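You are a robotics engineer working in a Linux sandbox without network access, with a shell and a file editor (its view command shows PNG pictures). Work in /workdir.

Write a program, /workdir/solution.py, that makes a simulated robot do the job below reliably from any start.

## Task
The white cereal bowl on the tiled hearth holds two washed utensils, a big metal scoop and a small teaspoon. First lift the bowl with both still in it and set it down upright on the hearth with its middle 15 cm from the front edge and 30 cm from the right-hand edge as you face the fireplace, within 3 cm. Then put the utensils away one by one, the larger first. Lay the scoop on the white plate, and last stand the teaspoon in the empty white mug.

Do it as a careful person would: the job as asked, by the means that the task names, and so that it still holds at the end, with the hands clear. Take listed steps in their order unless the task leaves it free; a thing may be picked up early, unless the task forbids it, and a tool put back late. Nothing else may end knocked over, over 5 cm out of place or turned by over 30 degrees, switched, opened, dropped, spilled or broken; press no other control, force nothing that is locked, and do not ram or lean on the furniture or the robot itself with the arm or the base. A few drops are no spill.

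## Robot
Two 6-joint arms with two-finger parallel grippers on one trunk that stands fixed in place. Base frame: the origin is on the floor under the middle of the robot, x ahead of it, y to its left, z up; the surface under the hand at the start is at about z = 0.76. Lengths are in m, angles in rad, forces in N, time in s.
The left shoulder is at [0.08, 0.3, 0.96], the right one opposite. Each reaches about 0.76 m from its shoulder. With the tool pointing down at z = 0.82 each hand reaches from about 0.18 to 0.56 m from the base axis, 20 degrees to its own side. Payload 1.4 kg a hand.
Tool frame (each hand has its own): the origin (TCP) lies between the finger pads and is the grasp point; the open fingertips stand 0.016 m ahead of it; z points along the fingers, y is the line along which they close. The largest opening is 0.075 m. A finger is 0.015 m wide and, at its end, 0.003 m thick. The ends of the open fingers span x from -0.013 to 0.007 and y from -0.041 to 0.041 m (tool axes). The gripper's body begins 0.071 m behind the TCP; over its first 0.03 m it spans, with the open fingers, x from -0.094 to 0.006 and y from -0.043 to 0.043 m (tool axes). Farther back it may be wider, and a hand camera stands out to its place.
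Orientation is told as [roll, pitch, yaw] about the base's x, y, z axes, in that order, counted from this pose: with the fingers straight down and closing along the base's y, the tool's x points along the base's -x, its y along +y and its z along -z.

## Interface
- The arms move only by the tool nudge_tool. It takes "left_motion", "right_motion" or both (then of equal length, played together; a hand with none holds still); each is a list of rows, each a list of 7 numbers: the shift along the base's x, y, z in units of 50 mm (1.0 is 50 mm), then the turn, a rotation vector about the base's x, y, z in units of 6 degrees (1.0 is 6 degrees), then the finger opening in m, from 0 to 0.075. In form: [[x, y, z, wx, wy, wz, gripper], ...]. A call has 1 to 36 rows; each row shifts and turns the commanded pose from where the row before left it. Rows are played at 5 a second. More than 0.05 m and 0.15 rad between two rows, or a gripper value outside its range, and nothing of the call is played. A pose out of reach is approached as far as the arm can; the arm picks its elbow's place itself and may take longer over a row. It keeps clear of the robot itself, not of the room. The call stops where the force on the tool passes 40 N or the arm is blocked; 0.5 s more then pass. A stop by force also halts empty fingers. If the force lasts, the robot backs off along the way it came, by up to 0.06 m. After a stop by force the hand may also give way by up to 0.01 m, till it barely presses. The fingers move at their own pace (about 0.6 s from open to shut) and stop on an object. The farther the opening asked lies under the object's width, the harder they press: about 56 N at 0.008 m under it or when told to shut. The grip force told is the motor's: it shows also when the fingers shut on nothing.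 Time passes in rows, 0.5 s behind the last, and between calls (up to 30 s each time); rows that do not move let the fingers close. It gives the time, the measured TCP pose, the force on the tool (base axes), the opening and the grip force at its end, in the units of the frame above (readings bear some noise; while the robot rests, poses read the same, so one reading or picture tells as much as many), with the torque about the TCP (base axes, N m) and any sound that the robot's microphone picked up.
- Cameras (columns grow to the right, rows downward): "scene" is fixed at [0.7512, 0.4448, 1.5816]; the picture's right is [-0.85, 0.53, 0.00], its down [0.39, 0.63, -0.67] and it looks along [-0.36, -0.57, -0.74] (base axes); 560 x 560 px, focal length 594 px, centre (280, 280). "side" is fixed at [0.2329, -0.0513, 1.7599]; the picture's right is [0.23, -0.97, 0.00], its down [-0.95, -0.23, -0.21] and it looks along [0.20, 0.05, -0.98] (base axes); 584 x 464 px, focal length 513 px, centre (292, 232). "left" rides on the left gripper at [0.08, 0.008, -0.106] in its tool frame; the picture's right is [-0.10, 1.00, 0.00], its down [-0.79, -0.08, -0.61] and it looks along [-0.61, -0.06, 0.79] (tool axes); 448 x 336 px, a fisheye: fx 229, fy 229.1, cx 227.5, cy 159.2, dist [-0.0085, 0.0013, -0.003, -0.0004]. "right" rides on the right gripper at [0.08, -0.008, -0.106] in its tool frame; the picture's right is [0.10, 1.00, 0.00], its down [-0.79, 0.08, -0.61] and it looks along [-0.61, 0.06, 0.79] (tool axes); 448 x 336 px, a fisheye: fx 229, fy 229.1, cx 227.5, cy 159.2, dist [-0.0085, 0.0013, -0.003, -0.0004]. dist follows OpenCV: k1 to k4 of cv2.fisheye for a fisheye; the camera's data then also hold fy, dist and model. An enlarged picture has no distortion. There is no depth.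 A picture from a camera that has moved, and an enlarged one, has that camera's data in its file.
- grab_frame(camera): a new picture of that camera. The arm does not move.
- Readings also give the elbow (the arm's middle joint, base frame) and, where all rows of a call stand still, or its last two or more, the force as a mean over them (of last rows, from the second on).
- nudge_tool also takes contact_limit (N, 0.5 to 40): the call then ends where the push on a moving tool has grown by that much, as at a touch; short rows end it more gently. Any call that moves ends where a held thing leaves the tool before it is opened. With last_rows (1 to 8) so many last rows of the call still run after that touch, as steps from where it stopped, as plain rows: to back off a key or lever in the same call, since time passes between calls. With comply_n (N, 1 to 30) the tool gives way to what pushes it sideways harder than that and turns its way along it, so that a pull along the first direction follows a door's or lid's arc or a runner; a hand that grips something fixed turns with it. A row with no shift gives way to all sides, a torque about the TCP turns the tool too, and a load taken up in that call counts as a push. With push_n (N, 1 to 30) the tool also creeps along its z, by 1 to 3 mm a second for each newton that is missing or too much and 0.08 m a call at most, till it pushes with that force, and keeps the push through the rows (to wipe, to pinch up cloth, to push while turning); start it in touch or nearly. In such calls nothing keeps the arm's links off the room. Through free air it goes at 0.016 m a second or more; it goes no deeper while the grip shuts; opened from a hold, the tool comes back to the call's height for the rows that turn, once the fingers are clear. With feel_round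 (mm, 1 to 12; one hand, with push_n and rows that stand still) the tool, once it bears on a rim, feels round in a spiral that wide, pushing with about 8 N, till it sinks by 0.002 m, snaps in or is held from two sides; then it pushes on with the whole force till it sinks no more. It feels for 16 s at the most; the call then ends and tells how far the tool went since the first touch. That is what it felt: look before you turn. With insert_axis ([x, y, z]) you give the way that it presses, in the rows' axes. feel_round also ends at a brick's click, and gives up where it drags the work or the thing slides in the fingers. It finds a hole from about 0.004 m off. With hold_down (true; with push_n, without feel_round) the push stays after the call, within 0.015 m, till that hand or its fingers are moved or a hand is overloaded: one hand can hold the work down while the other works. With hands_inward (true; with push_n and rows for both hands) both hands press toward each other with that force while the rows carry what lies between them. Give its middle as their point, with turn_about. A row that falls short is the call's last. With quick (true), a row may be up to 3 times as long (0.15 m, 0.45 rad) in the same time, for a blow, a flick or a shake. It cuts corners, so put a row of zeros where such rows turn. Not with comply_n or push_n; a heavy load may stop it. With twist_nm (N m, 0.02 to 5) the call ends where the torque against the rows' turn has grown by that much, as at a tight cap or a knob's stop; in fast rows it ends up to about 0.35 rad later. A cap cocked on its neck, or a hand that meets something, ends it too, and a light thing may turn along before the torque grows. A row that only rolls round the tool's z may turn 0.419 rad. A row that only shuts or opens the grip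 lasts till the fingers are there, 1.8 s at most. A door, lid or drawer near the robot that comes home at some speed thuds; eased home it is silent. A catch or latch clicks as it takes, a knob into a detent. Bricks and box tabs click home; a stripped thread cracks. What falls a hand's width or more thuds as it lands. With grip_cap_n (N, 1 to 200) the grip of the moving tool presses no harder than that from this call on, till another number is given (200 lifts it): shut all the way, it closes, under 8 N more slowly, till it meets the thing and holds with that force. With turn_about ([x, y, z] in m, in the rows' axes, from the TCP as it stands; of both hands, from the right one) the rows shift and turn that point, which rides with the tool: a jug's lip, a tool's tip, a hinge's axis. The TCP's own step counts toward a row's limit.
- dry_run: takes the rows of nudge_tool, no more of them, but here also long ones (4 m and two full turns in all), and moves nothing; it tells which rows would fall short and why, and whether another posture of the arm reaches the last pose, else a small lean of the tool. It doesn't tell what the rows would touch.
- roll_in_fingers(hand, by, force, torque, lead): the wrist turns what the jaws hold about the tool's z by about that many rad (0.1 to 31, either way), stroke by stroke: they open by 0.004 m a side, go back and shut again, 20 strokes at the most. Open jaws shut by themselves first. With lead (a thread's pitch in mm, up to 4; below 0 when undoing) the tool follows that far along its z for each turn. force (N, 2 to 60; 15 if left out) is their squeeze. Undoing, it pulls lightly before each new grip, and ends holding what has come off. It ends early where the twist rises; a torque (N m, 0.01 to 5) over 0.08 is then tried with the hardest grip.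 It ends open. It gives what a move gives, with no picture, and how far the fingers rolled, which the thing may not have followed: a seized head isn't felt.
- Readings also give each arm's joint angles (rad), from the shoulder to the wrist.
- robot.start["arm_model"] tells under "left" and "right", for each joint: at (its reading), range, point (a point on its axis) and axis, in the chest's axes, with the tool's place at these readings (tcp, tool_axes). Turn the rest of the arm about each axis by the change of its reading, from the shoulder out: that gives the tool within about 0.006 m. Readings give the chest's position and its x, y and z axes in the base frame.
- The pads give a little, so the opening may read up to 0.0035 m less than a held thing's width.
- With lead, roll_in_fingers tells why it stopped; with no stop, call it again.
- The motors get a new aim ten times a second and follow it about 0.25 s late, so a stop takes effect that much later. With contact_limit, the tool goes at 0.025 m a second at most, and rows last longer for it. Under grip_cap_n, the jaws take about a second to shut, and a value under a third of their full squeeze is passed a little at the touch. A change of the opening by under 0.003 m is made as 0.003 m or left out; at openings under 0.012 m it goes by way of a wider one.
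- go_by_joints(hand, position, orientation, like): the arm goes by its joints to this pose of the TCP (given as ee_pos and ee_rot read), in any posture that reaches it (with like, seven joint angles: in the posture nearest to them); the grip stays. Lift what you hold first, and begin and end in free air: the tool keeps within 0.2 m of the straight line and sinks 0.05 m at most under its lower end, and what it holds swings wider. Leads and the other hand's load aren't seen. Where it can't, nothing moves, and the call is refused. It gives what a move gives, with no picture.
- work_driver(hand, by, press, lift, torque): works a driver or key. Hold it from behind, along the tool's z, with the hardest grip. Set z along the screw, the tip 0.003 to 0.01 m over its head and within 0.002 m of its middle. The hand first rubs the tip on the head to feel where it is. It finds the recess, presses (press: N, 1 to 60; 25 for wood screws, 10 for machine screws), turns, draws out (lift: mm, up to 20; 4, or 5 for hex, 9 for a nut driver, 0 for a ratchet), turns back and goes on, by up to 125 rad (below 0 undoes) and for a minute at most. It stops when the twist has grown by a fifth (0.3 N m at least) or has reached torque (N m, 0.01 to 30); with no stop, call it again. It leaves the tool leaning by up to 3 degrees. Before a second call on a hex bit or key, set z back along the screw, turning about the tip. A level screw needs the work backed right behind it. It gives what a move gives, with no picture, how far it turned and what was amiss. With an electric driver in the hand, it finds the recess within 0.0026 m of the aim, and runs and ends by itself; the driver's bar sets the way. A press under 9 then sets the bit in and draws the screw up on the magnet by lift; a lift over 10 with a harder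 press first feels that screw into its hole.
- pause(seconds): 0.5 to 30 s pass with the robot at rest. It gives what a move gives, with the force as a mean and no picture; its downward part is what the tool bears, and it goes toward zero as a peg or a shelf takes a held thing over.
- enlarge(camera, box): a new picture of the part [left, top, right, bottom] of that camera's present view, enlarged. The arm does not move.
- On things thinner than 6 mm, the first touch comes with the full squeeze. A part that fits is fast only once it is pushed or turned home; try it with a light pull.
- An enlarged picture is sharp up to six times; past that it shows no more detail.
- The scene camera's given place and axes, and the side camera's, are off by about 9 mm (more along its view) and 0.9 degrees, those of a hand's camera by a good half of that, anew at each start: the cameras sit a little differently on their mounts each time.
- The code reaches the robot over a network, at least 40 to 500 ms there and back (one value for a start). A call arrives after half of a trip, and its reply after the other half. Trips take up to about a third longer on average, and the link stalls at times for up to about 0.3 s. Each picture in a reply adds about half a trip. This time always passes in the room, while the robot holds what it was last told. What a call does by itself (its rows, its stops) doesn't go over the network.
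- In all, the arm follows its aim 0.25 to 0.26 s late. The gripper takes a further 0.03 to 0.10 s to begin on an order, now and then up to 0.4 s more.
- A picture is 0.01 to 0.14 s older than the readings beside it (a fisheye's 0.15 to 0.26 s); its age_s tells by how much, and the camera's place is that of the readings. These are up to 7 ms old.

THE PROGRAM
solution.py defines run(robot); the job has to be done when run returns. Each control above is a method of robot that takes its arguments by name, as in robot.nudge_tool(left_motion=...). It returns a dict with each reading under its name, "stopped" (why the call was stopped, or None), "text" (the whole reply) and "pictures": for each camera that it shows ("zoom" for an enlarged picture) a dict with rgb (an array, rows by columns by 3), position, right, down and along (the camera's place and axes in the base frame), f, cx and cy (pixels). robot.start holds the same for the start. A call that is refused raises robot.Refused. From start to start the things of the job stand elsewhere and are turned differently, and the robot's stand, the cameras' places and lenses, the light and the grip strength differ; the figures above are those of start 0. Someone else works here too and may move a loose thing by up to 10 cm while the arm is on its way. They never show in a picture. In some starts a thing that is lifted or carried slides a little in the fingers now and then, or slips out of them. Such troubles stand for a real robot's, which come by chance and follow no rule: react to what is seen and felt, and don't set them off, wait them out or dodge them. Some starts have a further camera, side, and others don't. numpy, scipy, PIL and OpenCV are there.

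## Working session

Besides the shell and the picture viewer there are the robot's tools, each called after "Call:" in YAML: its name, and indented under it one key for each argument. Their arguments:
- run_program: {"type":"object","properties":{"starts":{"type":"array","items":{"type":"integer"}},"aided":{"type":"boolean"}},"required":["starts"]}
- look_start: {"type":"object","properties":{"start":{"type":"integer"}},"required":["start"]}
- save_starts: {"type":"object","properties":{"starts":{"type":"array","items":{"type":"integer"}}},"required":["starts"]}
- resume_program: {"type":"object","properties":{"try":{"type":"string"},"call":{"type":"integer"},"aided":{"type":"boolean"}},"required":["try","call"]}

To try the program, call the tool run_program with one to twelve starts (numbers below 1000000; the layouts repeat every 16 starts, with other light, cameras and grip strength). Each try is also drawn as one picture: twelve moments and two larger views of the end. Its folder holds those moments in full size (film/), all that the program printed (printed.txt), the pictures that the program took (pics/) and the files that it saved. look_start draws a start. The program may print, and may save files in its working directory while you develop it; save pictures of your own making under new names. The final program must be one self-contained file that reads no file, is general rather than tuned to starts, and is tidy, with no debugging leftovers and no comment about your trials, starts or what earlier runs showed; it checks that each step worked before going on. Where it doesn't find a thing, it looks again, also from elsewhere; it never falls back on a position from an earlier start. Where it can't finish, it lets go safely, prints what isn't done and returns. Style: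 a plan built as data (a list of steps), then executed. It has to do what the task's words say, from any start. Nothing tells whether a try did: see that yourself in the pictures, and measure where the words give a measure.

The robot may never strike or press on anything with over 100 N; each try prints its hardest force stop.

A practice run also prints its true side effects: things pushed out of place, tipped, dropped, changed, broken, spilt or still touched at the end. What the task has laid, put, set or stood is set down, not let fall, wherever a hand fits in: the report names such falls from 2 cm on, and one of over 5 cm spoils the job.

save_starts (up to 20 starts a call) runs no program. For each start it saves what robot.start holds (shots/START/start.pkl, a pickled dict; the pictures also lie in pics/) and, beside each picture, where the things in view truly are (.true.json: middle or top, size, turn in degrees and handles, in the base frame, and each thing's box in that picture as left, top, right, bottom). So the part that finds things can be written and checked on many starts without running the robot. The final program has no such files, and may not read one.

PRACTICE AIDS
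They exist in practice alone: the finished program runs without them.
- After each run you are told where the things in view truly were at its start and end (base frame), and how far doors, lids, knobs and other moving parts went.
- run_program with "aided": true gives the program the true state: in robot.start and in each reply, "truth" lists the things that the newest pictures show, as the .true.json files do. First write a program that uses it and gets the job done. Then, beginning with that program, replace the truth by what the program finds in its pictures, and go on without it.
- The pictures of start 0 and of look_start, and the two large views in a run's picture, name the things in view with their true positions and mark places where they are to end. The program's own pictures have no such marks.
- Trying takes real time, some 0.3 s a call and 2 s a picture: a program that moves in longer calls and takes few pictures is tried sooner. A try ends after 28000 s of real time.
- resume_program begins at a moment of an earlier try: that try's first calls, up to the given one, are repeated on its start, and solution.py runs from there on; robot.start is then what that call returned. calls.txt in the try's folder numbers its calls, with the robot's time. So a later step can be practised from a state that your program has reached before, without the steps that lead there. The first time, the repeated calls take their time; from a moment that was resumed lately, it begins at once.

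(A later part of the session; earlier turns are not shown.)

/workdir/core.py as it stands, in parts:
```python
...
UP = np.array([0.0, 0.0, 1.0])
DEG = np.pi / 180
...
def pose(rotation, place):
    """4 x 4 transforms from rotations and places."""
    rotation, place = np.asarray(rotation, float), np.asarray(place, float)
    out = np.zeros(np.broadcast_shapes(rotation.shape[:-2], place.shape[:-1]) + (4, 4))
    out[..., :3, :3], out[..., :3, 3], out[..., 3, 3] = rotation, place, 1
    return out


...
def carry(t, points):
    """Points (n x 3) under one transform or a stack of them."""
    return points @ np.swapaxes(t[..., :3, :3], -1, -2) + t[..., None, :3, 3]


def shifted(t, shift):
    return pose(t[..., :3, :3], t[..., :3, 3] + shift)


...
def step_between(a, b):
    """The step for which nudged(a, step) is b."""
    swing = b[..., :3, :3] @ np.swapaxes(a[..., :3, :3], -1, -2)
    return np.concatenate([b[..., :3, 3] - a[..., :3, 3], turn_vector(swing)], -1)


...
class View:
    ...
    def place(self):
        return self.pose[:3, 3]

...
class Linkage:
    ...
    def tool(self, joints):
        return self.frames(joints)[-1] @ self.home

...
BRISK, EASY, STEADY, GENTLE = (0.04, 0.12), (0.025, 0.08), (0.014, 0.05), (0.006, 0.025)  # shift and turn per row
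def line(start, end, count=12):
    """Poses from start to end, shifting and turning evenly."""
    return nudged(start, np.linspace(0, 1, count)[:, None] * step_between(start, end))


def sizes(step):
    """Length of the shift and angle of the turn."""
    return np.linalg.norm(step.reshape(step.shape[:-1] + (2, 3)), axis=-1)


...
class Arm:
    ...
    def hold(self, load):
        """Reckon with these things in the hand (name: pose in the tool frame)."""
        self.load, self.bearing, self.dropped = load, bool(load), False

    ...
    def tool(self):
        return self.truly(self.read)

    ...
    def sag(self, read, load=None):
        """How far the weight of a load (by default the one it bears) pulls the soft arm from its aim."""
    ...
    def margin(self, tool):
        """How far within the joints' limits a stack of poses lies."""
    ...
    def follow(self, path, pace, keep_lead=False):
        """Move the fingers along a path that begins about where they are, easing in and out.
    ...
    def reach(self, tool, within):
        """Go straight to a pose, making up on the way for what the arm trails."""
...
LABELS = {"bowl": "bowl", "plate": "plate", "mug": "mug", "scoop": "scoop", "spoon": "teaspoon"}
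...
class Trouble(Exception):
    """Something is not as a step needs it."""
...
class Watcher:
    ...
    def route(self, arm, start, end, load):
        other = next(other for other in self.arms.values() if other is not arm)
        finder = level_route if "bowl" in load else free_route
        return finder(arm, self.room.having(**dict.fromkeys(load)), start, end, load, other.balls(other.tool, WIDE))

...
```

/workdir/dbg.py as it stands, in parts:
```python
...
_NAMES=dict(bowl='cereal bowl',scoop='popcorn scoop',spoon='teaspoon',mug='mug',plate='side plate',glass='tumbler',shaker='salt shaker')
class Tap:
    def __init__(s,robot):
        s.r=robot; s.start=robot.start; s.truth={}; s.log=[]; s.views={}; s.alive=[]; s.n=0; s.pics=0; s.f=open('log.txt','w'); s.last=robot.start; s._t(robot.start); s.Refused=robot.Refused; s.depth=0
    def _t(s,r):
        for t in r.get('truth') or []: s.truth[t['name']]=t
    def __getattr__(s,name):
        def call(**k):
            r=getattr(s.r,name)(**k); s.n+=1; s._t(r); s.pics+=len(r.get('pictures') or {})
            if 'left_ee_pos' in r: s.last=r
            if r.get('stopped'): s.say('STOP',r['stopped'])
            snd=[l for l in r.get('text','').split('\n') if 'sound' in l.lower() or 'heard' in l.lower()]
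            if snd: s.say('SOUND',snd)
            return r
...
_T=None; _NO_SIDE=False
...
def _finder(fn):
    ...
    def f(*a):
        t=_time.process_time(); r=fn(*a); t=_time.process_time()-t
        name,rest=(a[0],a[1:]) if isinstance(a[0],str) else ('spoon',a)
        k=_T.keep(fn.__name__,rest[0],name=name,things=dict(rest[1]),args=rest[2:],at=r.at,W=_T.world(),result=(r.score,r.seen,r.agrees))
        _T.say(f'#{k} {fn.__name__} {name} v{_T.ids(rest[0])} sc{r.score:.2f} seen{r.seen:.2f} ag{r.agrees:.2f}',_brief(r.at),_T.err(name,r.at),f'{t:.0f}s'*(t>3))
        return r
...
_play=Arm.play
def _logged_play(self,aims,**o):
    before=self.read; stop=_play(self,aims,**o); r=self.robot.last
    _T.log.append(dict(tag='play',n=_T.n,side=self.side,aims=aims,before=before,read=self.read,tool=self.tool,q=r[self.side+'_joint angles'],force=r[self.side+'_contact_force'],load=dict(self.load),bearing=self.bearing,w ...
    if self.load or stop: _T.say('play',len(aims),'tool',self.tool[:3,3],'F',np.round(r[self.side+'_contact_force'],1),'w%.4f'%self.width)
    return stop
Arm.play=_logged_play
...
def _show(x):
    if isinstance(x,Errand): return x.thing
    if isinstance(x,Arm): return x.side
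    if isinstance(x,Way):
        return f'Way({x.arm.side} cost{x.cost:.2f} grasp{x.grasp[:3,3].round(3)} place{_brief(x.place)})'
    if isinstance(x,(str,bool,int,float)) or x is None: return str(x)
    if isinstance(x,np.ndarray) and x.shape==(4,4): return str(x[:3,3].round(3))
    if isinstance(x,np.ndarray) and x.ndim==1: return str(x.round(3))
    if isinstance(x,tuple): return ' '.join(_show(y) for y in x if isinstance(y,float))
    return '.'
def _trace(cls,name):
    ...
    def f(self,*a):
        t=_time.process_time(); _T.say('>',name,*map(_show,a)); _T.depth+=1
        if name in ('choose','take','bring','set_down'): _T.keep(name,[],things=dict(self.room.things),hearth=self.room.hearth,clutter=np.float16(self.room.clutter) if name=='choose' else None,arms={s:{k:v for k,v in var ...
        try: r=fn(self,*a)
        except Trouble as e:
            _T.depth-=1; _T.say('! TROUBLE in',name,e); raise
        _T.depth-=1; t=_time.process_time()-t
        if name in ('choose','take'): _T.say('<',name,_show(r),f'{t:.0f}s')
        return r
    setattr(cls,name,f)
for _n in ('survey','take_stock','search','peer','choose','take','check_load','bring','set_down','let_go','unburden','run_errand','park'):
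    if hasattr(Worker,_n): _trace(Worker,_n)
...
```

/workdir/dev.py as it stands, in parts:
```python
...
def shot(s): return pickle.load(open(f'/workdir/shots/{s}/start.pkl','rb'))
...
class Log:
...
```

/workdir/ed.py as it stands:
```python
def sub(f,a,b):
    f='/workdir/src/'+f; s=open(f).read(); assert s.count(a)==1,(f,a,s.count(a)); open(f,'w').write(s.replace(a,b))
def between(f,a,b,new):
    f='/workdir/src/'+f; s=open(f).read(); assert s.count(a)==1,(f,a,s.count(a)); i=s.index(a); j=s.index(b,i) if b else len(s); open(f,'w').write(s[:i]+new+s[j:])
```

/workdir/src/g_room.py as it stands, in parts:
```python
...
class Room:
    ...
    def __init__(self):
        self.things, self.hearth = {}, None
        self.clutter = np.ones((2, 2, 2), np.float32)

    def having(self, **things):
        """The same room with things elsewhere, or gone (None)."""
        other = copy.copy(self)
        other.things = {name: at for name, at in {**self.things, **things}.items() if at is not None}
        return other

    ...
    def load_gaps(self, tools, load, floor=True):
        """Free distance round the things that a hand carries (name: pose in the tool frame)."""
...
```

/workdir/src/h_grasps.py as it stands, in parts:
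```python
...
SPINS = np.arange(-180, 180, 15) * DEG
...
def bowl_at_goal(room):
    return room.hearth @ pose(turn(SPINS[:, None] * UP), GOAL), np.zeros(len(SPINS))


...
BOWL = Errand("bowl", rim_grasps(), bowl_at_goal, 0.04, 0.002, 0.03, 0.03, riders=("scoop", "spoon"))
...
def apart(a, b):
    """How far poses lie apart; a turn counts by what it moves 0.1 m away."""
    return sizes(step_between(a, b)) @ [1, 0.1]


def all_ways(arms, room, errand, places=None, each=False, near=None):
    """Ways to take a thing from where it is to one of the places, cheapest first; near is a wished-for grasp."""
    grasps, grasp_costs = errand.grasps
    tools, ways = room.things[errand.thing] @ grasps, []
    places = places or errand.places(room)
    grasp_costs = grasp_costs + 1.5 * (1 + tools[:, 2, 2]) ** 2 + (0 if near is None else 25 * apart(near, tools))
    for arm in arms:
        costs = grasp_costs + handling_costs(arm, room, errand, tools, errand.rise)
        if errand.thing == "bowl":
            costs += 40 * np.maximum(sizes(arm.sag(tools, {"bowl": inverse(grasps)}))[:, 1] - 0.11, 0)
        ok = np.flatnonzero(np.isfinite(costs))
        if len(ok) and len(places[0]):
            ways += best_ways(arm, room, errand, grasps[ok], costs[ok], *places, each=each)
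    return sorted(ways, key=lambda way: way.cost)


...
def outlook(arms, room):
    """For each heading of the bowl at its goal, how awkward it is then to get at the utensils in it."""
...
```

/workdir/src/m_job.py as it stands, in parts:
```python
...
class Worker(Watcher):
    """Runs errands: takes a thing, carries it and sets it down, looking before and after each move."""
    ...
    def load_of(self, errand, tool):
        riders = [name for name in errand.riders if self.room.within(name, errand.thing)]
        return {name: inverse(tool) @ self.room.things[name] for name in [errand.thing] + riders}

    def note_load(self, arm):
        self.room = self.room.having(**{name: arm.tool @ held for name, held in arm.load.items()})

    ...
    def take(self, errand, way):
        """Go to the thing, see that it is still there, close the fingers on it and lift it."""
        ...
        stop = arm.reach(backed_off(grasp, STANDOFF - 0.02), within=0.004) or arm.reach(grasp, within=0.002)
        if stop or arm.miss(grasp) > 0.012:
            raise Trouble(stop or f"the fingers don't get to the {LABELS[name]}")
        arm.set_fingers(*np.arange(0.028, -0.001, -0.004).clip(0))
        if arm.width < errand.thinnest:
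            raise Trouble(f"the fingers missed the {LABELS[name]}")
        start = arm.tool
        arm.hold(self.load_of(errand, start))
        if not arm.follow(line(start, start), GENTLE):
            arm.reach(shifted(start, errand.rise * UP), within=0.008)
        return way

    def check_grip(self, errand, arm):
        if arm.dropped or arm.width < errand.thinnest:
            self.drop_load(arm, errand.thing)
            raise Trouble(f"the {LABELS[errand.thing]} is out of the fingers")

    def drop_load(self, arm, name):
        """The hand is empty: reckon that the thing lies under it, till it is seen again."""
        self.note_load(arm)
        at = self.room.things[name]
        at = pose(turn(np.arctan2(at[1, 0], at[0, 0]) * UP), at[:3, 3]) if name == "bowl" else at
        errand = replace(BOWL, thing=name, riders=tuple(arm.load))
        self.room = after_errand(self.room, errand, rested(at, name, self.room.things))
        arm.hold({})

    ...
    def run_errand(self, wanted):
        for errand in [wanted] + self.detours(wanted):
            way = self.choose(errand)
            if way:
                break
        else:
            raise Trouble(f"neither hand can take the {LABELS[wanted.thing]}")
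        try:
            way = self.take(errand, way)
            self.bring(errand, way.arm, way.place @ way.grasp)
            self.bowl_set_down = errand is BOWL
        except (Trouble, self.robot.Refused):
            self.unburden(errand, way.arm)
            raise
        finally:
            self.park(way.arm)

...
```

```bash
cd /workdir && python - <<'E'
from ed import *
f='m_job.py'
sub(f,'''                self.note_load(arm)
                if self.room.load_gaps(arm.tool, arm.load, floor=True) < 0.01 or errand.onto == "mug":
''','''                if self.room.having(**dict.fromkeys(arm.load)).load_gaps(arm.tool, arm.load) < 0.015:
''')
sub(f,'''        if not arm.follow(line(start, start), GENTLE):
            arm.reach(shifted(start, errand.rise * UP), within=0.008)
        return way
''','''        stop = arm.follow(line(start, start), GENTLE) or arm.reach(shifted(start, errand.rise * UP), within=0.008)
        self.check_grip(errand, arm)
        if arm.tool[2, 3] < start[2, 3] + errand.rise / 2:
            arm.hold({})
            arm.follow(line(arm.tool, start), GENTLE)
            raise Trouble(stop or f"the {LABELS[name]} doesn't come up")
        return way
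''')
sub(f,'''        try:
            way = self.take(errand, way)
''','''        grasp = self.room.things[errand.thing] @ way.grasp
        try:
            way = self.take(errand, way)
''')
sub(f,'''        except (Trouble, self.robot.Refused):
            self.unburden''','''        except (Trouble, self.robot.Refused):
            self.room.failed_grasps.append(grasp)
            self.unburden''')
sub('g_room.py','''        self.things, self.hearth = {}, None
''','''        self.things, self.hearth, self.failed_grasps = {}, None, []
''')
sub('h_grasps.py','''    grasp_costs = grasp_costs + 1.5 * (1 + tools[:, 2, 2]) ** 2 + (0 if near is None else 25 * apart(near, tools))
''','''    grasp_costs = grasp_costs + 1.5 * (1 + tools[:, 2, 2]) ** 2 + (0 if near is None else 25 * apart(near, tools))
    grasp_costs += sum(0.7 * (apart(failed, tools) < 0.035) for failed in room.failed_grasps)
''')
s=open('dbg.py').read()
s=s.replace("('survey','take_stock','search','peer','choose','take','check_load','bring','set_down','let_go','unburden','run_errand','park')","('survey','take_stock','search','peer','choose','take','look_round','bring','set_down','let_go','unburden','run_errand','park')")
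s=s.replace("if name in ('choose','take'): _T.say","if name in ('choose','take','look_round'): _T.say")
s=s.replace("    if isinstance(x,tuple): return","    if isinstance(x,list): return str(x)\n    if isinstance(x,tuple): return")
s=s.replace("result=(r.score,r.seen,r.agrees))","result=(r.score,r.seen,r.agrees),second=r.second)").replace("ag{r.agrees:.2f}'","ag{r.agrees:.2f} 2nd{r.second:.2f}'")
s=s.replace("            r=getattr(s.r,name)(**k);","            if s.pics>_MOST_PICS: raise _Cap('picture cap')\n            r=getattr(s.r,name)(**k);")
s=s.replace("class Tap:","_MOST_PICS=170\nclass _Cap(Exception): pass\nclass Tap:")
s=s.replace("def _logged_play(self,aims,**o):","def _logged_play(self,aims):").replace("_play(self,aims,**o)","_play(self,aims)")
s=s.replace("""'w%.4f'%self.width)
    return stop""","""'w%.4f'%self.width,*(('lag',sizes(step_between(self.read,self.aim)),'slack',sizes(self.slack)) if 'bowl' in self.load else ()))
    return stop""")
open('dbg.py','w').write(s)
E
python build.py dbg.py && python -m pyflakes core.py 2>&1 | head; cat > t_choose.py <<'E'
"""t_choose.py RUN [nth]: redo a logged choice of a way for the bowl"""
from dev import *; from core import *; import sys,time
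np.set_printoptions(precision=3,suppress=True,linewidth=200)
def worker(L,e,run):
    class R: start=shot(int(run.split('start')[1])%16); Refused=KeyError
    w=Worker(R); w.room.things=dict(e['things']); w.room.hearth=e['hearth']; w.room.clutter=np.float32(e['clutter'])
    for s,a in w.arms.items(): vars(a).update(e['arms'][s])
    return w
if __name__=='__main__':
  for run in sys.argv[1:]:
    L=Log(run); e=next(e for e in L.log if e['tag']=='choose'); w=worker(L,e,run)
    if 'shaker' not in w.room.things:
        W=next(x['W'] for x in L.log if x.get('W') is not None); c=carry(W,np.array([e['truth']['salt shaker']['centre']]))[0]; w.room.things['shaker']=pose(np.eye(3),np.r_[c[:2],0.76])
    t=time.time(); arms=w.arms.values(); ol=outlook(arms,w.room); print(run,'outlook',ol.round(1))
    for way in all_ways(arms,w.room,BOWL,(bowl_at_goal(w.room)[0],ol),each=True)[:6]:
        start=w.room.things['bowl']@way.grasp; ends=shifted(np.array([start,way.place@way.grasp]),BOWL.rise*UP); load=w.load_of(BOWL,start)
        p,c=w.route(way.arm,*ends,load); k=np.argmin(np.abs(bowl_at_goal(w.room)[0]-way.place).sum((1,2)))
        print(' ',way.arm.side,f'cost{way.cost:.1f} (outlook {ol[k]:.1f}) route{c:.1f} top{p[:,2,3].max()-start[2,3]:.3f} spin{SPINS[k]/DEG:.0f} sag',sizes(way.arm.sag(start,load)),sizes(way.arm.sag(ends[1],load)),'margins',way.arm.margin(ends),'z',start[:3,2],way.grasp[:3,3])
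E
(OMP_NUM_THREADS=1 python t_choose.py 014_start3 014_start6 014_start9 > /tmp/a.txt & OMP_NUM_THREADS=1 python t_choose.py 014_start1 014_start10 014_start4 > /tmp/b.txt; wait); cat /tmp/a.txt /tmp/b.txt
```

```text
python3.13: No module named pyflakes
014_start3 outlook [ 9.8 10.  10.7 13.6 13.8 14.1 14.3 14.6 14.5 14.3 14.  13.7 13.5 13.2 10.2  9.7  9.5  9.4  9.5  9.5  9.4  9.4  9.6  9.8]
  left cost14.0 (outlook 10.7) route0.5 top0.050 spin-150 sag [0.058 0.15 ] [0.051 0.19 ] margins [0.227 0.224] z [ 0.866  0.179 -0.467] [-0.003 -0.068  0.054]
  left cost15.9 (outlook 13.6) route0.7 top0.057 spin-135 sag [0.057 0.153] [0.054 0.188] margins [0.116 0.311] z [ 0.794  0.094 -0.6  ] [-0.015 -0.067  0.054]
  left cost16.4 (outlook 14.3) route1.0 top0.091 spin-90 sag [0.06  0.168] [0.06  0.178] margins [0.291 0.431] z [ 0.799 -0.046 -0.6  ] [-0.026 -0.063  0.054]
  left cost16.4 (outlook 14.1) route1.1 top0.091 spin-105 sag [0.057 0.153] [0.061 0.184] margins [0.116 0.463] z [ 0.794  0.094 -0.6  ] [-0.015 -0.067  0.054]
  left cost16.5 (outlook 13.8) route0.4 top0.053 spin-120 sag [0.056 0.162] [0.052 0.175] margins [0.104 0.15 ] z [ 0.694 -0.084 -0.715] [-0.038 -0.057  0.055]
  left cost16.9 (outlook 14.6) route1.0 top0.091 spin-75 sag [0.062 0.181] [0.059 0.171] margins [0.388 0.385] z [ 0.779 -0.184 -0.6  ] [-0.037 -0.057  0.054]
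014_start6 outlook [2.6 2.3 2.4 2.9 3.3 3.7 4.  4.1 4.1 4.1 4.1 3.9 3.6 3.4 3.4 3.7 3.9 3.9 3.8 6.2 6.6 6.3 6.1 5.8]
  right cost6.2 (outlook 3.4) route0.8 top0.075 spin15 sag [0.059 0.178] [0.033 0.112] margins [0.089 0.871] z [ 0.694 -0.084 -0.715] [-0.038 -0.057  0.055]
  right cost6.2 (outlook 3.4) route0.9 top0.076 spin30 sag [0.059 0.178] [0.028 0.092] margins [0.089 1.045] z [ 0.694 -0.084 -0.715] [-0.038 -0.057  0.055]
  right cost6.4 (outlook 3.6) route1.0 top0.091 spin0 sag [0.062 0.174] [0.046 0.175] margins [0.177 0.543] z [ 0.669  0.439 -0.6  ] [-0.054  0.041  0.054]
  right cost6.4 (outlook 3.7) route0.8 top0.077 spin45 sag [0.059 0.178] [0.024 0.08 ] margins [0.089 0.903] z [ 0.694 -0.084 -0.715] [-0.038 -0.057  0.055]
  right cost6.6 (outlook 3.9) route1.0 top0.096 spin-15 sag [0.062 0.174] [0.046 0.162] margins [0.177 0.552] z [ 0.669  0.439 -0.6  ] [-0.054  0.041  0.054]
  right cost6.6 (outlook 3.9) route0.8 top0.077 spin60 sag [0.059 0.178] [0.022 0.075] margins [0.089 0.659] z [ 0.694 -0.084 -0.715] [-0.038 -0.057  0.055]
014_start9 outlook [2.4 2.5 2.8 3.2 3.4 3.4 3.3 3.1 2.9 2.9 2.9 2.9 2.9 2.9 2.9 3.2 3.5 3.5 3.5 3.1 2.8 2.7 2.6 2.5]
  right cost6.2 (outlook 2.9) route0.3 top0.031 spin-45 sag [0.063 0.188] [0.032 0.112] margins [0.107 0.398] z [ 0.583  0.548 -0.6  ] [-0.061  0.031  0.054]
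  right cost6.3 (outlook 2.9) route0.2 top0.031 spin-60 sag [0.063 0.188] [0.024 0.087] margins [0.107 0.569] z [ 0.583  0.548 -0.6  ] [-0.061  0.031  0.054]
  right cost6.4 (outlook 2.9) route0.2 top0.030 spin0 sag [0.061 0.193] [0.033 0.152] margins [0.099 0.4  ] z [ 0.478  0.641 -0.6  ] [-0.065  0.02   0.054]
  right cost6.4 (outlook 2.9) route0.2 top0.030 spin15 sag [0.063 0.188] [0.03  0.143] margins [0.107 0.464] z [ 0.583  0.548 -0.6  ] [-0.061  0.031  0.054]
  right cost6.5 (outlook 3.1) route0.3 top0.046 spin-75 sag [0.063 0.188] [0.02  0.076] margins [0.107 0.691] z [ 0.583  0.548 -0.6  ] [-0.061  0.031  0.054]
  right cost6.6 (outlook 2.9) route0.2 top0.030 spin-30 sag [0.063 0.188] [0.04  0.144] margins [0.107 0.282] z [ 0.583  0.548 -0.6  ] [-0.061  0.031  0.054]
014_start1 outlook [2.  2.1 2.3 2.6 2.8 2.8 2.8 2.6 2.5 2.6 2.6 2.6 2.6 2.4 2.3 2.5 2.9 3.3 3.3 3.  2.6 2.3 2.2 2.2]
  left cost3.3 (outlook 2.5) route0.7 top0.067 spin-60 sag [0.05  0.141] [0.056 0.172] margins [0.323 0.326] z [ 0.669 -0.203 -0.715] [-0.047 -0.05   0.055]
  left cost3.4 (outlook 2.6) route0.7 top0.062 spin-45 sag [0.045 0.146] [0.05  0.155] margins [0.345 0.195] z [ 0.463  0.128 -0.877] [-0.058  0.039  0.059]
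  left cost3.5 (outlook 2.6) route0.7 top0.068 spin-75 sag [0.05  0.141] [0.055 0.177] margins [0.323 0.324] z [ 0.669 -0.203 -0.715] [-0.047 -0.05   0.055]
  left cost3.9 (outlook 2.6) route0.7 top0.068 spin-30 sag [0.048 0.147] [0.05 0.15] margins [0.237 0.12 ] z [ 0.353 -0.174 -0.919] [-0.07  -0.005  0.059]
  left cost4.2 (outlook 2.6) route0.7 top0.063 spin-15 sag [0.048 0.158] [0.052 0.161] margins [0.342 0.138] z [ 0.219 -0.546 -0.809] [-0.067  0.016  0.055]
  left cost4.3 (outlook 2.8) route0.7 top0.066 spin-90 sag [0.05  0.141] [0.051 0.171] margins [0.323 0.138] z [ 0.669 -0.203 -0.715] [-0.047 -0.05   0.055]
014_start10 outlook [7.6 7.9 8.  5.8 4.7 6.9 7.  6.8 6.5 6.3 6.  5.7 3.1 2.2 2.8 3.4 4.1 4.2 4.2 3.3 3.7 6.3 7.1 7.4]
  left cost5.6 (outlook 4.7) route0.4 top0.056 spin-120 sag [0.051 0.157] [0.043 0.151] margins [0.368 0.514] z [ 0.583 -0.084 -0.809] [-0.047 -0.05   0.055]
  left cost6.7 (outlook 5.8) route0.4 top0.056 spin-135 sag [0.05  0.149] [0.041 0.148] margins [0.277 0.392] z [ 0.588  0.019 -0.809] [-0.038 -0.057  0.055]
  left cost7.2 (outlook 6.0) route0.4 top0.057 spin-30 sag [0.05  0.161] [0.037 0.109] margins [0.358 0.313] z [ 0.519 -0.278 -0.809] [-0.062 -0.031  0.055]
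  left cost7.3 (outlook 6.5) route0.4 top0.057 spin-60 sag [0.047 0.143] [0.037 0.12 ] margins [0.169 0.418] z [ 0.391 -0.042 -0.919] [-0.067 -0.019  0.057]
  left cost7.3 (outlook 6.3) route0.5 top0.057 spin-45 sag [0.051 0.161] [0.038 0.116] margins [0.395 0.424] z [ 0.559 -0.184 -0.809] [-0.055 -0.041  0.055]
  left cost7.4 (outlook 6.8) route0.5 top0.059 spin-75 sag [0.047 0.148] [0.037 0.131] margins [0.299 0.601] z [ 0.337  0.342 -0.877] [-0.07   0.005  0.059]
014_start4 outlook [0.9 1.  1.1 1.4 1.7 1.9 1.9 2.1 5.2 5.6 5.9 6.1 6.4 6.4 6.1 5.9 5.6 5.3 3.8 1.8 1.6 1.3 1.1 0.9]
  left cost3.7 (outlook 1.9) route0.8 top0.052 spin-90 sag [0.054 0.148] [0.049 0.175] margins [0.287 0.319] z [ 0.779 -0.184 -0.6  ] [-0.037 -0.057  0.054]
  left cost3.8 (outlook 2.1) route0.7 top0.049 spin-75 sag [0.054 0.148] [0.055 0.184] margins [0.287 0.548] z [ 0.779 -0.184 -0.6  ] [-0.037 -0.057  0.054]
  left cost4.8 (outlook 1.9) route0.6 top0.050 spin-105 sag [0.051 0.127] [0.05  0.186] margins [0.145 0.472] z [ 0.884  0.026 -0.467] [-0.014 -0.067  0.054]
  left cost6.9 (outlook 5.2) route0.7 top0.064 spin-60 sag [0.054 0.157] [0.053 0.17 ] margins [0.26  0.387] z [ 0.623 -0.316 -0.715] [-0.055 -0.041  0.055]
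  left cost7.2 (outlook 5.6) route0.7 top0.066 spin-45 sag [0.054 0.157] [0.054 0.166] margins [0.26  0.411] z [ 0.623 -0.316 -0.715] [-0.055 -0.041  0.055]
  left cost7.5 (outlook 5.9) route0.7 top0.066 spin-30 sag [0.055 0.165] [0.054 0.162] margins [0.336 0.387] z [ 0.559 -0.419 -0.715] [-0.061 -0.031  0.055]
```

Call:
run_program:
  starts: [1,3,6,17,9,11]
  aided: true

```text
start 1: the program ran to its end; ended at 122 s after 43 calls; force stops 0; side effects: snack bowl is still touched; picture: runs/017_start1/film.png
truly, at the start (base frame, m): cereal bowl middle [0.66, 0.088, 0.794], turned -90.0 degrees; hearth front strip top [0.445, 0.4, 0.76], turned -90.0 degrees; popcorn scoop middle [0.683, 0.085, 0.841], turned -79.0 degrees; side plate middle [0.448, 0.282, 0.77], turned 81.0 degrees; teaspoon middle [0.66, 0.087, 0.824], turned -90.0 degrees; mug middle [0.399, 0.035, 0.807], turned 134.0 degrees; tumbler middle [0.66, -0.3, 0.806], turned -90.0 degrees; salt shaker middle [0.64, -0.052, 0.804], turned -90.0 degrees; popcorn bowl middle [0.765, 0.537, 0.825], turned -90.0 degrees
truly, at the end (base frame, m): cereal bowl middle [0.223, 0.579, 0.94], turned -3.0 degrees; hearth front strip top [0.445, 0.4, 0.76], turned -90.0 degrees; popcorn scoop middle [0.235, 0.633, 0.962], turned 15.0 degrees; side plate middle [0.448, 0.282, 0.77], turned 81.0 degrees; teaspoon middle [0.226, 0.593, 0.967], turned -4.0 degrees; mug middle [0.399, 0.035, 0.807], turned 134.0 degrees
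truly, parts that move: orange can ring pull turns from 0 (shut) to 100 (open) degrees: -0 at the start, -0 to -0 on the way, -0 at the end
^^^^^^^
  File "solution.py", line 2243, in f
    try: r=fn(self,*a)
           ~~^^^^^^^^^
  File "solution.py", line 2077, in run_errand
    self.bring(errand, way.arm, way.place @ way.grasp)
    ~~~~~~~~~~^^^^^^^^^^^^^^^^^^^^^^^^^^^^^^^^^^^^^^^^
  File "solution.py", line 2243, in f
    try: r=fn(self,*a)
           ~~^^^^^^^^^
  File "solution.py", line 2007, in bring
    missed = self.look_round(errand, arm, arrived)
  File "solution.py", line 2243, in f
    try: r=fn(self,*a)
           ~~^^^^^^^^^
  File "solution.py", line 1997, in look_round
    wanted = missed + vague * arrived
                      ~~~~~~^~~~~~~~~
TypeError: can't multiply sequence by non-int of type 'numpy.bool'

start 3: the program ran to its end; ended at 125 s after 44 calls; force stops 0; side effects: snack bowl tipped; snack bowl is still touched; picture: runs/017_start3/film.png
truly, at the start (base frame, m): cereal bowl middle [0.744, 0.362, 0.794], turned -45.0 degrees; hearth front strip top [0.173, 0.385, 0.76], turned -45.0 degrees; popcorn scoop middle [0.765, 0.378, 0.841], turned -31.0 degrees; side plate middle [0.518, 0.419, 0.77], turned -45.0 degrees; teaspoon middle [0.745, 0.361, 0.824], turned -45.0 degrees; mug middle [0.491, 0.135, 0.807], turned -167.0 degrees; orange can ring pull middle [0.589, 0.633, 0.888], turned to -0.0 degrees (shut 0.0, open 100.0); orange drink can middle [0.586, 0.631, 0.825], turned -63.0 degrees; popcorn bowl middle [0.303, 0.709, 0.825], turned -45.0 degrees; salt shaker middle [0.829, 0.249, 0.804], turned -45.0 degrees
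truly, at the end (base frame, m): cereal bowl middle [0.215, 0.572, 0.962], turned 4.0 degrees; hearth front strip top [0.173, 0.385, 0.76], turned -45.0 degrees; popcorn scoop middle [0.237, 0.626, 0.97], turned 19.0 degrees; side plate middle [0.518, 0.419, 0.77], turned -45.0 degrees; teaspoon middle [0.224, 0.591, 0.984], turned 3.0 degrees; mug middle [0.491, 0.135, 0.807], turned -167.0 degrees; popcorn bowl middle [0.303, 0.709, 0.825], turned -45.0 degrees; orange can ring pull middle [0.589, 0.633, 0.888], turned to -0.0 degrees (shut 0.0, open 100.0); orange drink can middle [0.586, 0.631, 0.825], turned -63.0 degrees; cassette slot flap middle [0.619, 0.795, 0.959], turned to -0.0 degrees (shut 0.0, open 90.0)
truly, parts that move: orange can ring pull turns from 0 (shut) to 100 (open) degrees: -0 at the start, -0 to -0 on the way, -0 at the end; sound switch slides from 0 (shut) to 7 (open) mm: 0 at the start, 0 to 0 on the way, 0 at the end; repeat switch slides from 0 (shut) to 7 (open) mm: 0 at the start, 0 to 0 on the way, 0 at the end; key lock switch slides from 0 (shut) to 7 (open) mm: 0 at the start, 0 to 0 on the way, 0 at the end; cassette slot flap turns from 0 (shut) to 90 (open) degrees: -0 at the start, -0 to -0 on the way, -0 at the end
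^^^^^^^
  File "solution.py", line 2243, in f
    try: r=fn(self,*a)
           ~~^^^^^^^^^
  File "solution.py", line 2077, in run_errand
    self.bring(errand, way.arm, way.place @ way.grasp)
    ~~~~~~~~~~^^^^^^^^^^^^^^^^^^^^^^^^^^^^^^^^^^^^^^^^
  File "solution.py", line 2243, in f
    try: r=fn(self,*a)
           ~~^^^^^^^^^
  File "solution.py", line 2007, in bring
    missed = self.look_round(errand, arm, arrived)
  File "solution.py", line 2243, in f
    try: r=fn(self,*a)
           ~~^^^^^^^^^
  File "solution.py", line 1997, in look_round
    wanted = missed + vague * arrived
                      ~~~~~~^~~~~~~~~
TypeError: can't multiply sequence by non-int of type 'numpy.bool'

start 6: the program ran to its end; ended at 250 s after 91 calls; force stops 0; side effects: snack bowl is still touched; picture: runs/017_start6/film.png
truly, at the start (base frame, m): cereal bowl middle [0.71, -0.03, 0.794], turned -90.0 degrees; hearth front strip top [0.495, 0.35, 0.76], turned -90.0 degrees; popcorn scoop middle [0.734, -0.033, 0.841], turned -78.0 degrees; side plate middle [0.556, 0.211, 0.77], turned 151.0 degrees; teaspoon middle [0.71, -0.031, 0.824], turned -90.0 degrees; mug middle [0.451, -0.147, 0.807], turned 177.0 degrees; tumbler middle [0.71, -0.35, 0.806], turned -90.0 degrees; salt shaker middle [0.69, -0.17, 0.804], turned -90.0 degrees
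truly, at the end (base frame, m): cereal bowl middle [0.353, -0.544, 0.939], turned -54.0 degrees; hearth front strip top [0.495, 0.35, 0.76], turned -90.0 degrees; popcorn scoop middle [0.368, -0.472, 0.955], turned -32.0 degrees; side plate middle [0.556, 0.211, 0.77], turned 151.0 degrees; teaspoon middle [0.326, -0.502, 0.935], turned -37.0 degrees; mug middle [0.451, -0.147, 0.807], turned 177.0 degrees
truly, parts that move: orange can ring pull turns from 0 (shut) to 100 (open) degrees: -0 at the start, -0 to -0 on the way, -0 at the end
Trouble: stopped in row 11 (right hand): the arm was blocked; the commanded pose is now the measured one.
Trouble: stopped in row 10 (right hand): the arm was blocked; the commanded pose is now the measured one.
^^^^^^^
  File "solution.py", line 2243, in f
    try: r=fn(self,*a)
           ~~^^^^^^^^^
  File "solution.py", line 2077, in run_errand
    self.bring(errand, way.arm, way.place @ way.grasp)
    ~~~~~~~~~~^^^^^^^^^^^^^^^^^^^^^^^^^^^^^^^^^^^^^^^^
  File "solution.py", line 2243, in f
    try: r=fn(self,*a)
           ~~^^^^^^^^^
  File "solution.py", line 2007, in bring
    missed = self.look_round(errand, arm, arrived)
  File "solution.py", line 2243, in f
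    try: r=fn(self,*a)
           ~~^^^^^^^^^
  File "solution.py", line 1997, in look_round
    wanted = missed + vague * arrived
                      ~~~~~~^~~~~~~~~
TypeError: can't multiply sequence by non-int of type 'numpy.bool'

start 17: the program ran to its end; ended at 133 s after 44 calls; force stops 0; side effects: snack bowl is still touched; picture: runs/017_start17/film.png
truly, at the start (base frame, m): cereal bowl middle [0.66, 0.088, 0.794], turned -90.0 degrees; hearth front strip top [0.445, 0.4, 0.76], turned -90.0 degrees; popcorn scoop middle [0.683, 0.085, 0.841], turned -79.0 degrees; side plate middle [0.448, 0.282, 0.77], turned 81.0 degrees; teaspoon middle [0.66, 0.087, 0.824], turned -90.0 degrees; mug middle [0.399, 0.035, 0.807], turned 134.0 degrees; tumbler middle [0.66, -0.3, 0.806], turned -90.0 degrees; salt shaker middle [0.64, -0.052, 0.804], turned -90.0 degrees; popcorn bowl middle [0.765, 0.537, 0.825], turned -90.0 degrees
truly, at the end (base frame, m): cereal bowl middle [0.228, 0.571, 0.943], turned -2.0 degrees; hearth front strip top [0.445, 0.4, 0.76], turned -90.0 degrees; popcorn scoop middle [0.241, 0.625, 0.966], turned 16.0 degrees; side plate middle [0.448, 0.282, 0.77], turned 81.0 degrees; teaspoon middle [0.232, 0.585, 0.97], turned -3.0 degrees; mug middle [0.399, 0.035, 0.807], turned 134.0 degrees
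truly, parts that move: orange can ring pull turns from 0 (shut) to 100 (open) degrees: -0 at the start, -0 to -0 on the way, -0 at the end
^^^^^^^
  File "solution.py", line 2243, in f
    try: r=fn(self,*a)
           ~~^^^^^^^^^
  File "solution.py", line 2077, in run_errand
    self.bring(errand, way.arm, way.place @ way.grasp)
    ~~~~~~~~~~^^^^^^^^^^^^^^^^^^^^^^^^^^^^^^^^^^^^^^^^
  File "solution.py", line 2243, in f
    try: r=fn(self,*a)
           ~~^^^^^^^^^
  File "solution.py", line 2007, in bring
    missed = self.look_round(errand, arm, arrived)
  File "solution.py", line 2243, in f
    try: r=fn(self,*a)
           ~~^^^^^^^^^
  File "solution.py", line 1997, in look_round
    wanted = missed + vague * arrived
                      ~~~~~~^~~~~~~~~
TypeError: can't multiply sequence by non-int of type 'numpy.bool'

start 9: the program ran to its end; ended at 138 s after 44 calls; force stops 0; side effects: scoop on the floor; snack bowl is still touched; picture: runs/017_start9/film.png
truly, at the start (base frame, m): cereal bowl middle [0.718, -0.07, 0.794], turned -90.0 degrees; hearth front strip top [0.395, 0.35, 0.76], turned -90.0 degrees; popcorn scoop middle [0.743, -0.074, 0.841], turned -77.0 degrees; side plate middle [0.524, 0.219, 0.77], turned -9.0 degrees; teaspoon middle [0.718, -0.071, 0.824], turned -90.0 degrees; mug middle [0.401, -0.011, 0.807], turned -65.0 degrees; tumbler middle [0.61, -0.35, 0.806], turned -90.0 degrees; salt shaker middle [0.698, -0.21, 0.804], turned -90.0 degrees; popcorn bowl middle [0.715, 0.487, 0.825], turned -90.0 degrees
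truly, at the end (base frame, m): cereal bowl middle [0.224, -0.564, 0.944], turned 163.0 degrees; hearth front strip top [0.395, 0.35, 0.76], turned -90.0 degrees; popcorn scoop middle [0.244, -0.644, 0.95], turned 166.0 degrees; side plate middle [0.524, 0.219, 0.77], turned -9.0 degrees; teaspoon middle [0.229, -0.581, 0.969], turned 163.0 degrees; mug middle [0.401, -0.011, 0.807], turned -65.0 degrees; tumbler middle [0.61, -0.35, 0.806], turned -90.0 degrees
truly, parts that move: cassette slot flap turns from 0 (shut) to 90 (open) degrees: -0 at the start, -0 to -0 on the way, -0 at the end; selector sixth input button slides from 0 (shut) to 3 (open) mm: -0 at the start, -0 to -0 on the way, -0 at the end; selector fifth input button slides from 0 (shut) to 3 (open) mm: -0 at the start, -0 to -0 on the way, -0 at the end; orange can ring pull turns from 0 (shut) to 100 (open) degrees: -0 at the start, -0 to -0 on the way, -0 at the end; recorder stop button slides from 0 (shut) to 2 (open) mm: -0 at the start, -0 to -0 on the way, -0 at the end; recorder fast forward button slides from 0 (shut) to 2 (open) mm: -0 at the start, -0 to -0 on the way, -0 at the end; recorder counter reset button slides from 0 (shut) to 2 (open) mm: -0 at the start, -0 to -0 on the way, -0 at the end; recorder play button slides from 0 (shut) to 2 (open) mm: -0 at the start, -0 to -0 on the way, -0 at the end
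^^^^^^^
  File "solution.py", line 2243, in f
    try: r=fn(self,*a)
           ~~^^^^^^^^^
  File "solution.py", line 2077, in run_errand
    self.bring(errand, way.arm, way.place @ way.grasp)
    ~~~~~~~~~~^^^^^^^^^^^^^^^^^^^^^^^^^^^^^^^^^^^^^^^^
  File "solution.py", line 2243, in f
    try: r=fn(self,*a)
           ~~^^^^^^^^^
  File "solution.py", line 2007, in bring
    missed = self.look_round(errand, arm, arrived)
  File "solution.py", line 2243, in f
    try: r=fn(self,*a)
           ~~^^^^^^^^^
  File "solution.py", line 1997, in look_round
    wanted = missed + vague * arrived
                      ~~~~~~^~~~~~~~~
TypeError: can't multiply sequence by non-int of type 'numpy.bool'

start 11: the program ran to its end; ended at 127 s after 45 calls; force stops 0; side effects: snack bowl is still touched; picture: runs/017_start11/film.png
truly, at the start (base frame, m): cereal bowl middle [0.698, 0.03, 0.794], turned -90.0 degrees; hearth front strip top [0.395, 0.45, 0.76], turned -90.0 degrees; popcorn scoop middle [0.721, 0.027, 0.841], turned -79.0 degrees; side plate middle [0.454, 0.301, 0.77], turned -156.0 degrees; teaspoon middle [0.698, 0.029, 0.824], turned -90.0 degrees; mug middle [0.405, 0.011, 0.807], turned -62.0 degrees; tumbler middle [0.61, -0.25, 0.806], turned -90.0 degrees; salt shaker middle [0.678, -0.11, 0.804], turned -90.0 degrees; popcorn bowl middle [0.715, 0.587, 0.825], turned -90.0 degrees
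truly, at the end (base frame, m): cereal bowl middle [0.354, 0.538, 0.955], turned -124.0 degrees; hearth front strip top [0.395, 0.45, 0.76], turned -90.0 degrees; popcorn scoop middle [0.363, 0.482, 0.976], turned -98.0 degrees; side plate middle [0.454, 0.301, 0.77], turned -156.0 degrees; teaspoon middle [0.347, 0.521, 0.979], turned -124.0 degrees; mug middle [0.405, 0.011, 0.807], turned -62.0 degrees
truly, parts that move: cassette slot flap turns from 0 (shut) to 90 (open) degrees: -0 at the start, -0 to -0 on the way, -0 at the end; orange can ring pull turns from 0 (shut) to 100 (open) degrees: -0 at the start, -0 to -0 on the way, -0 at the end; sound switch slides from 0 (shut) to 7 (open) mm: 0 at the start, 0 to 0 on the way, 0 at the end; repeat switch slides from 0 (shut) to 7 (open) mm: 0 at the start, 0 to 0 on the way, 0 at the end; recorder pause button slides from 0 (shut) to 2 (open) mm: -0 at the start, -0 to -0 on the way, -0 at the end; recorder counter reset button slides from 0 (shut) to 2 (open) mm: -0 at the start, -0 to -0 on the way, -0 at the end; recorder stop button slides from 0 (shut) to 2 (open) mm: -0 at the start, -0 to -0 on the way, -0 at the end; key lock switch slides from 0 (shut) to 7 (open) mm: 0 at the start, 0 to 0 on the way, 0 at the end
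^^^^^^^
  File "solution.py", line 2243, in f
    try: r=fn(self,*a)
           ~~^^^^^^^^^
  File "solution.py", line 2077, in run_errand
    self.bring(errand, way.arm, way.place @ way.grasp)
    ~~~~~~~~~~^^^^^^^^^^^^^^^^^^^^^^^^^^^^^^^^^^^^^^^^
  File "solution.py", line 2243, in f
    try: r=fn(self,*a)
           ~~^^^^^^^^^
  File "solution.py", line 2007, in bring
    missed = self.look_round(errand, arm, arrived)
  File "solution.py", line 2243, in f
    try: r=fn(self,*a)
           ~~^^^^^^^^^
  File "solution.py", line 1997, in look_round
    wanted = missed + vague * arrived
                      ~~~~~~^~~~~~~~~
TypeError: can't multiply sequence by non-int of type 'numpy.bool'
```

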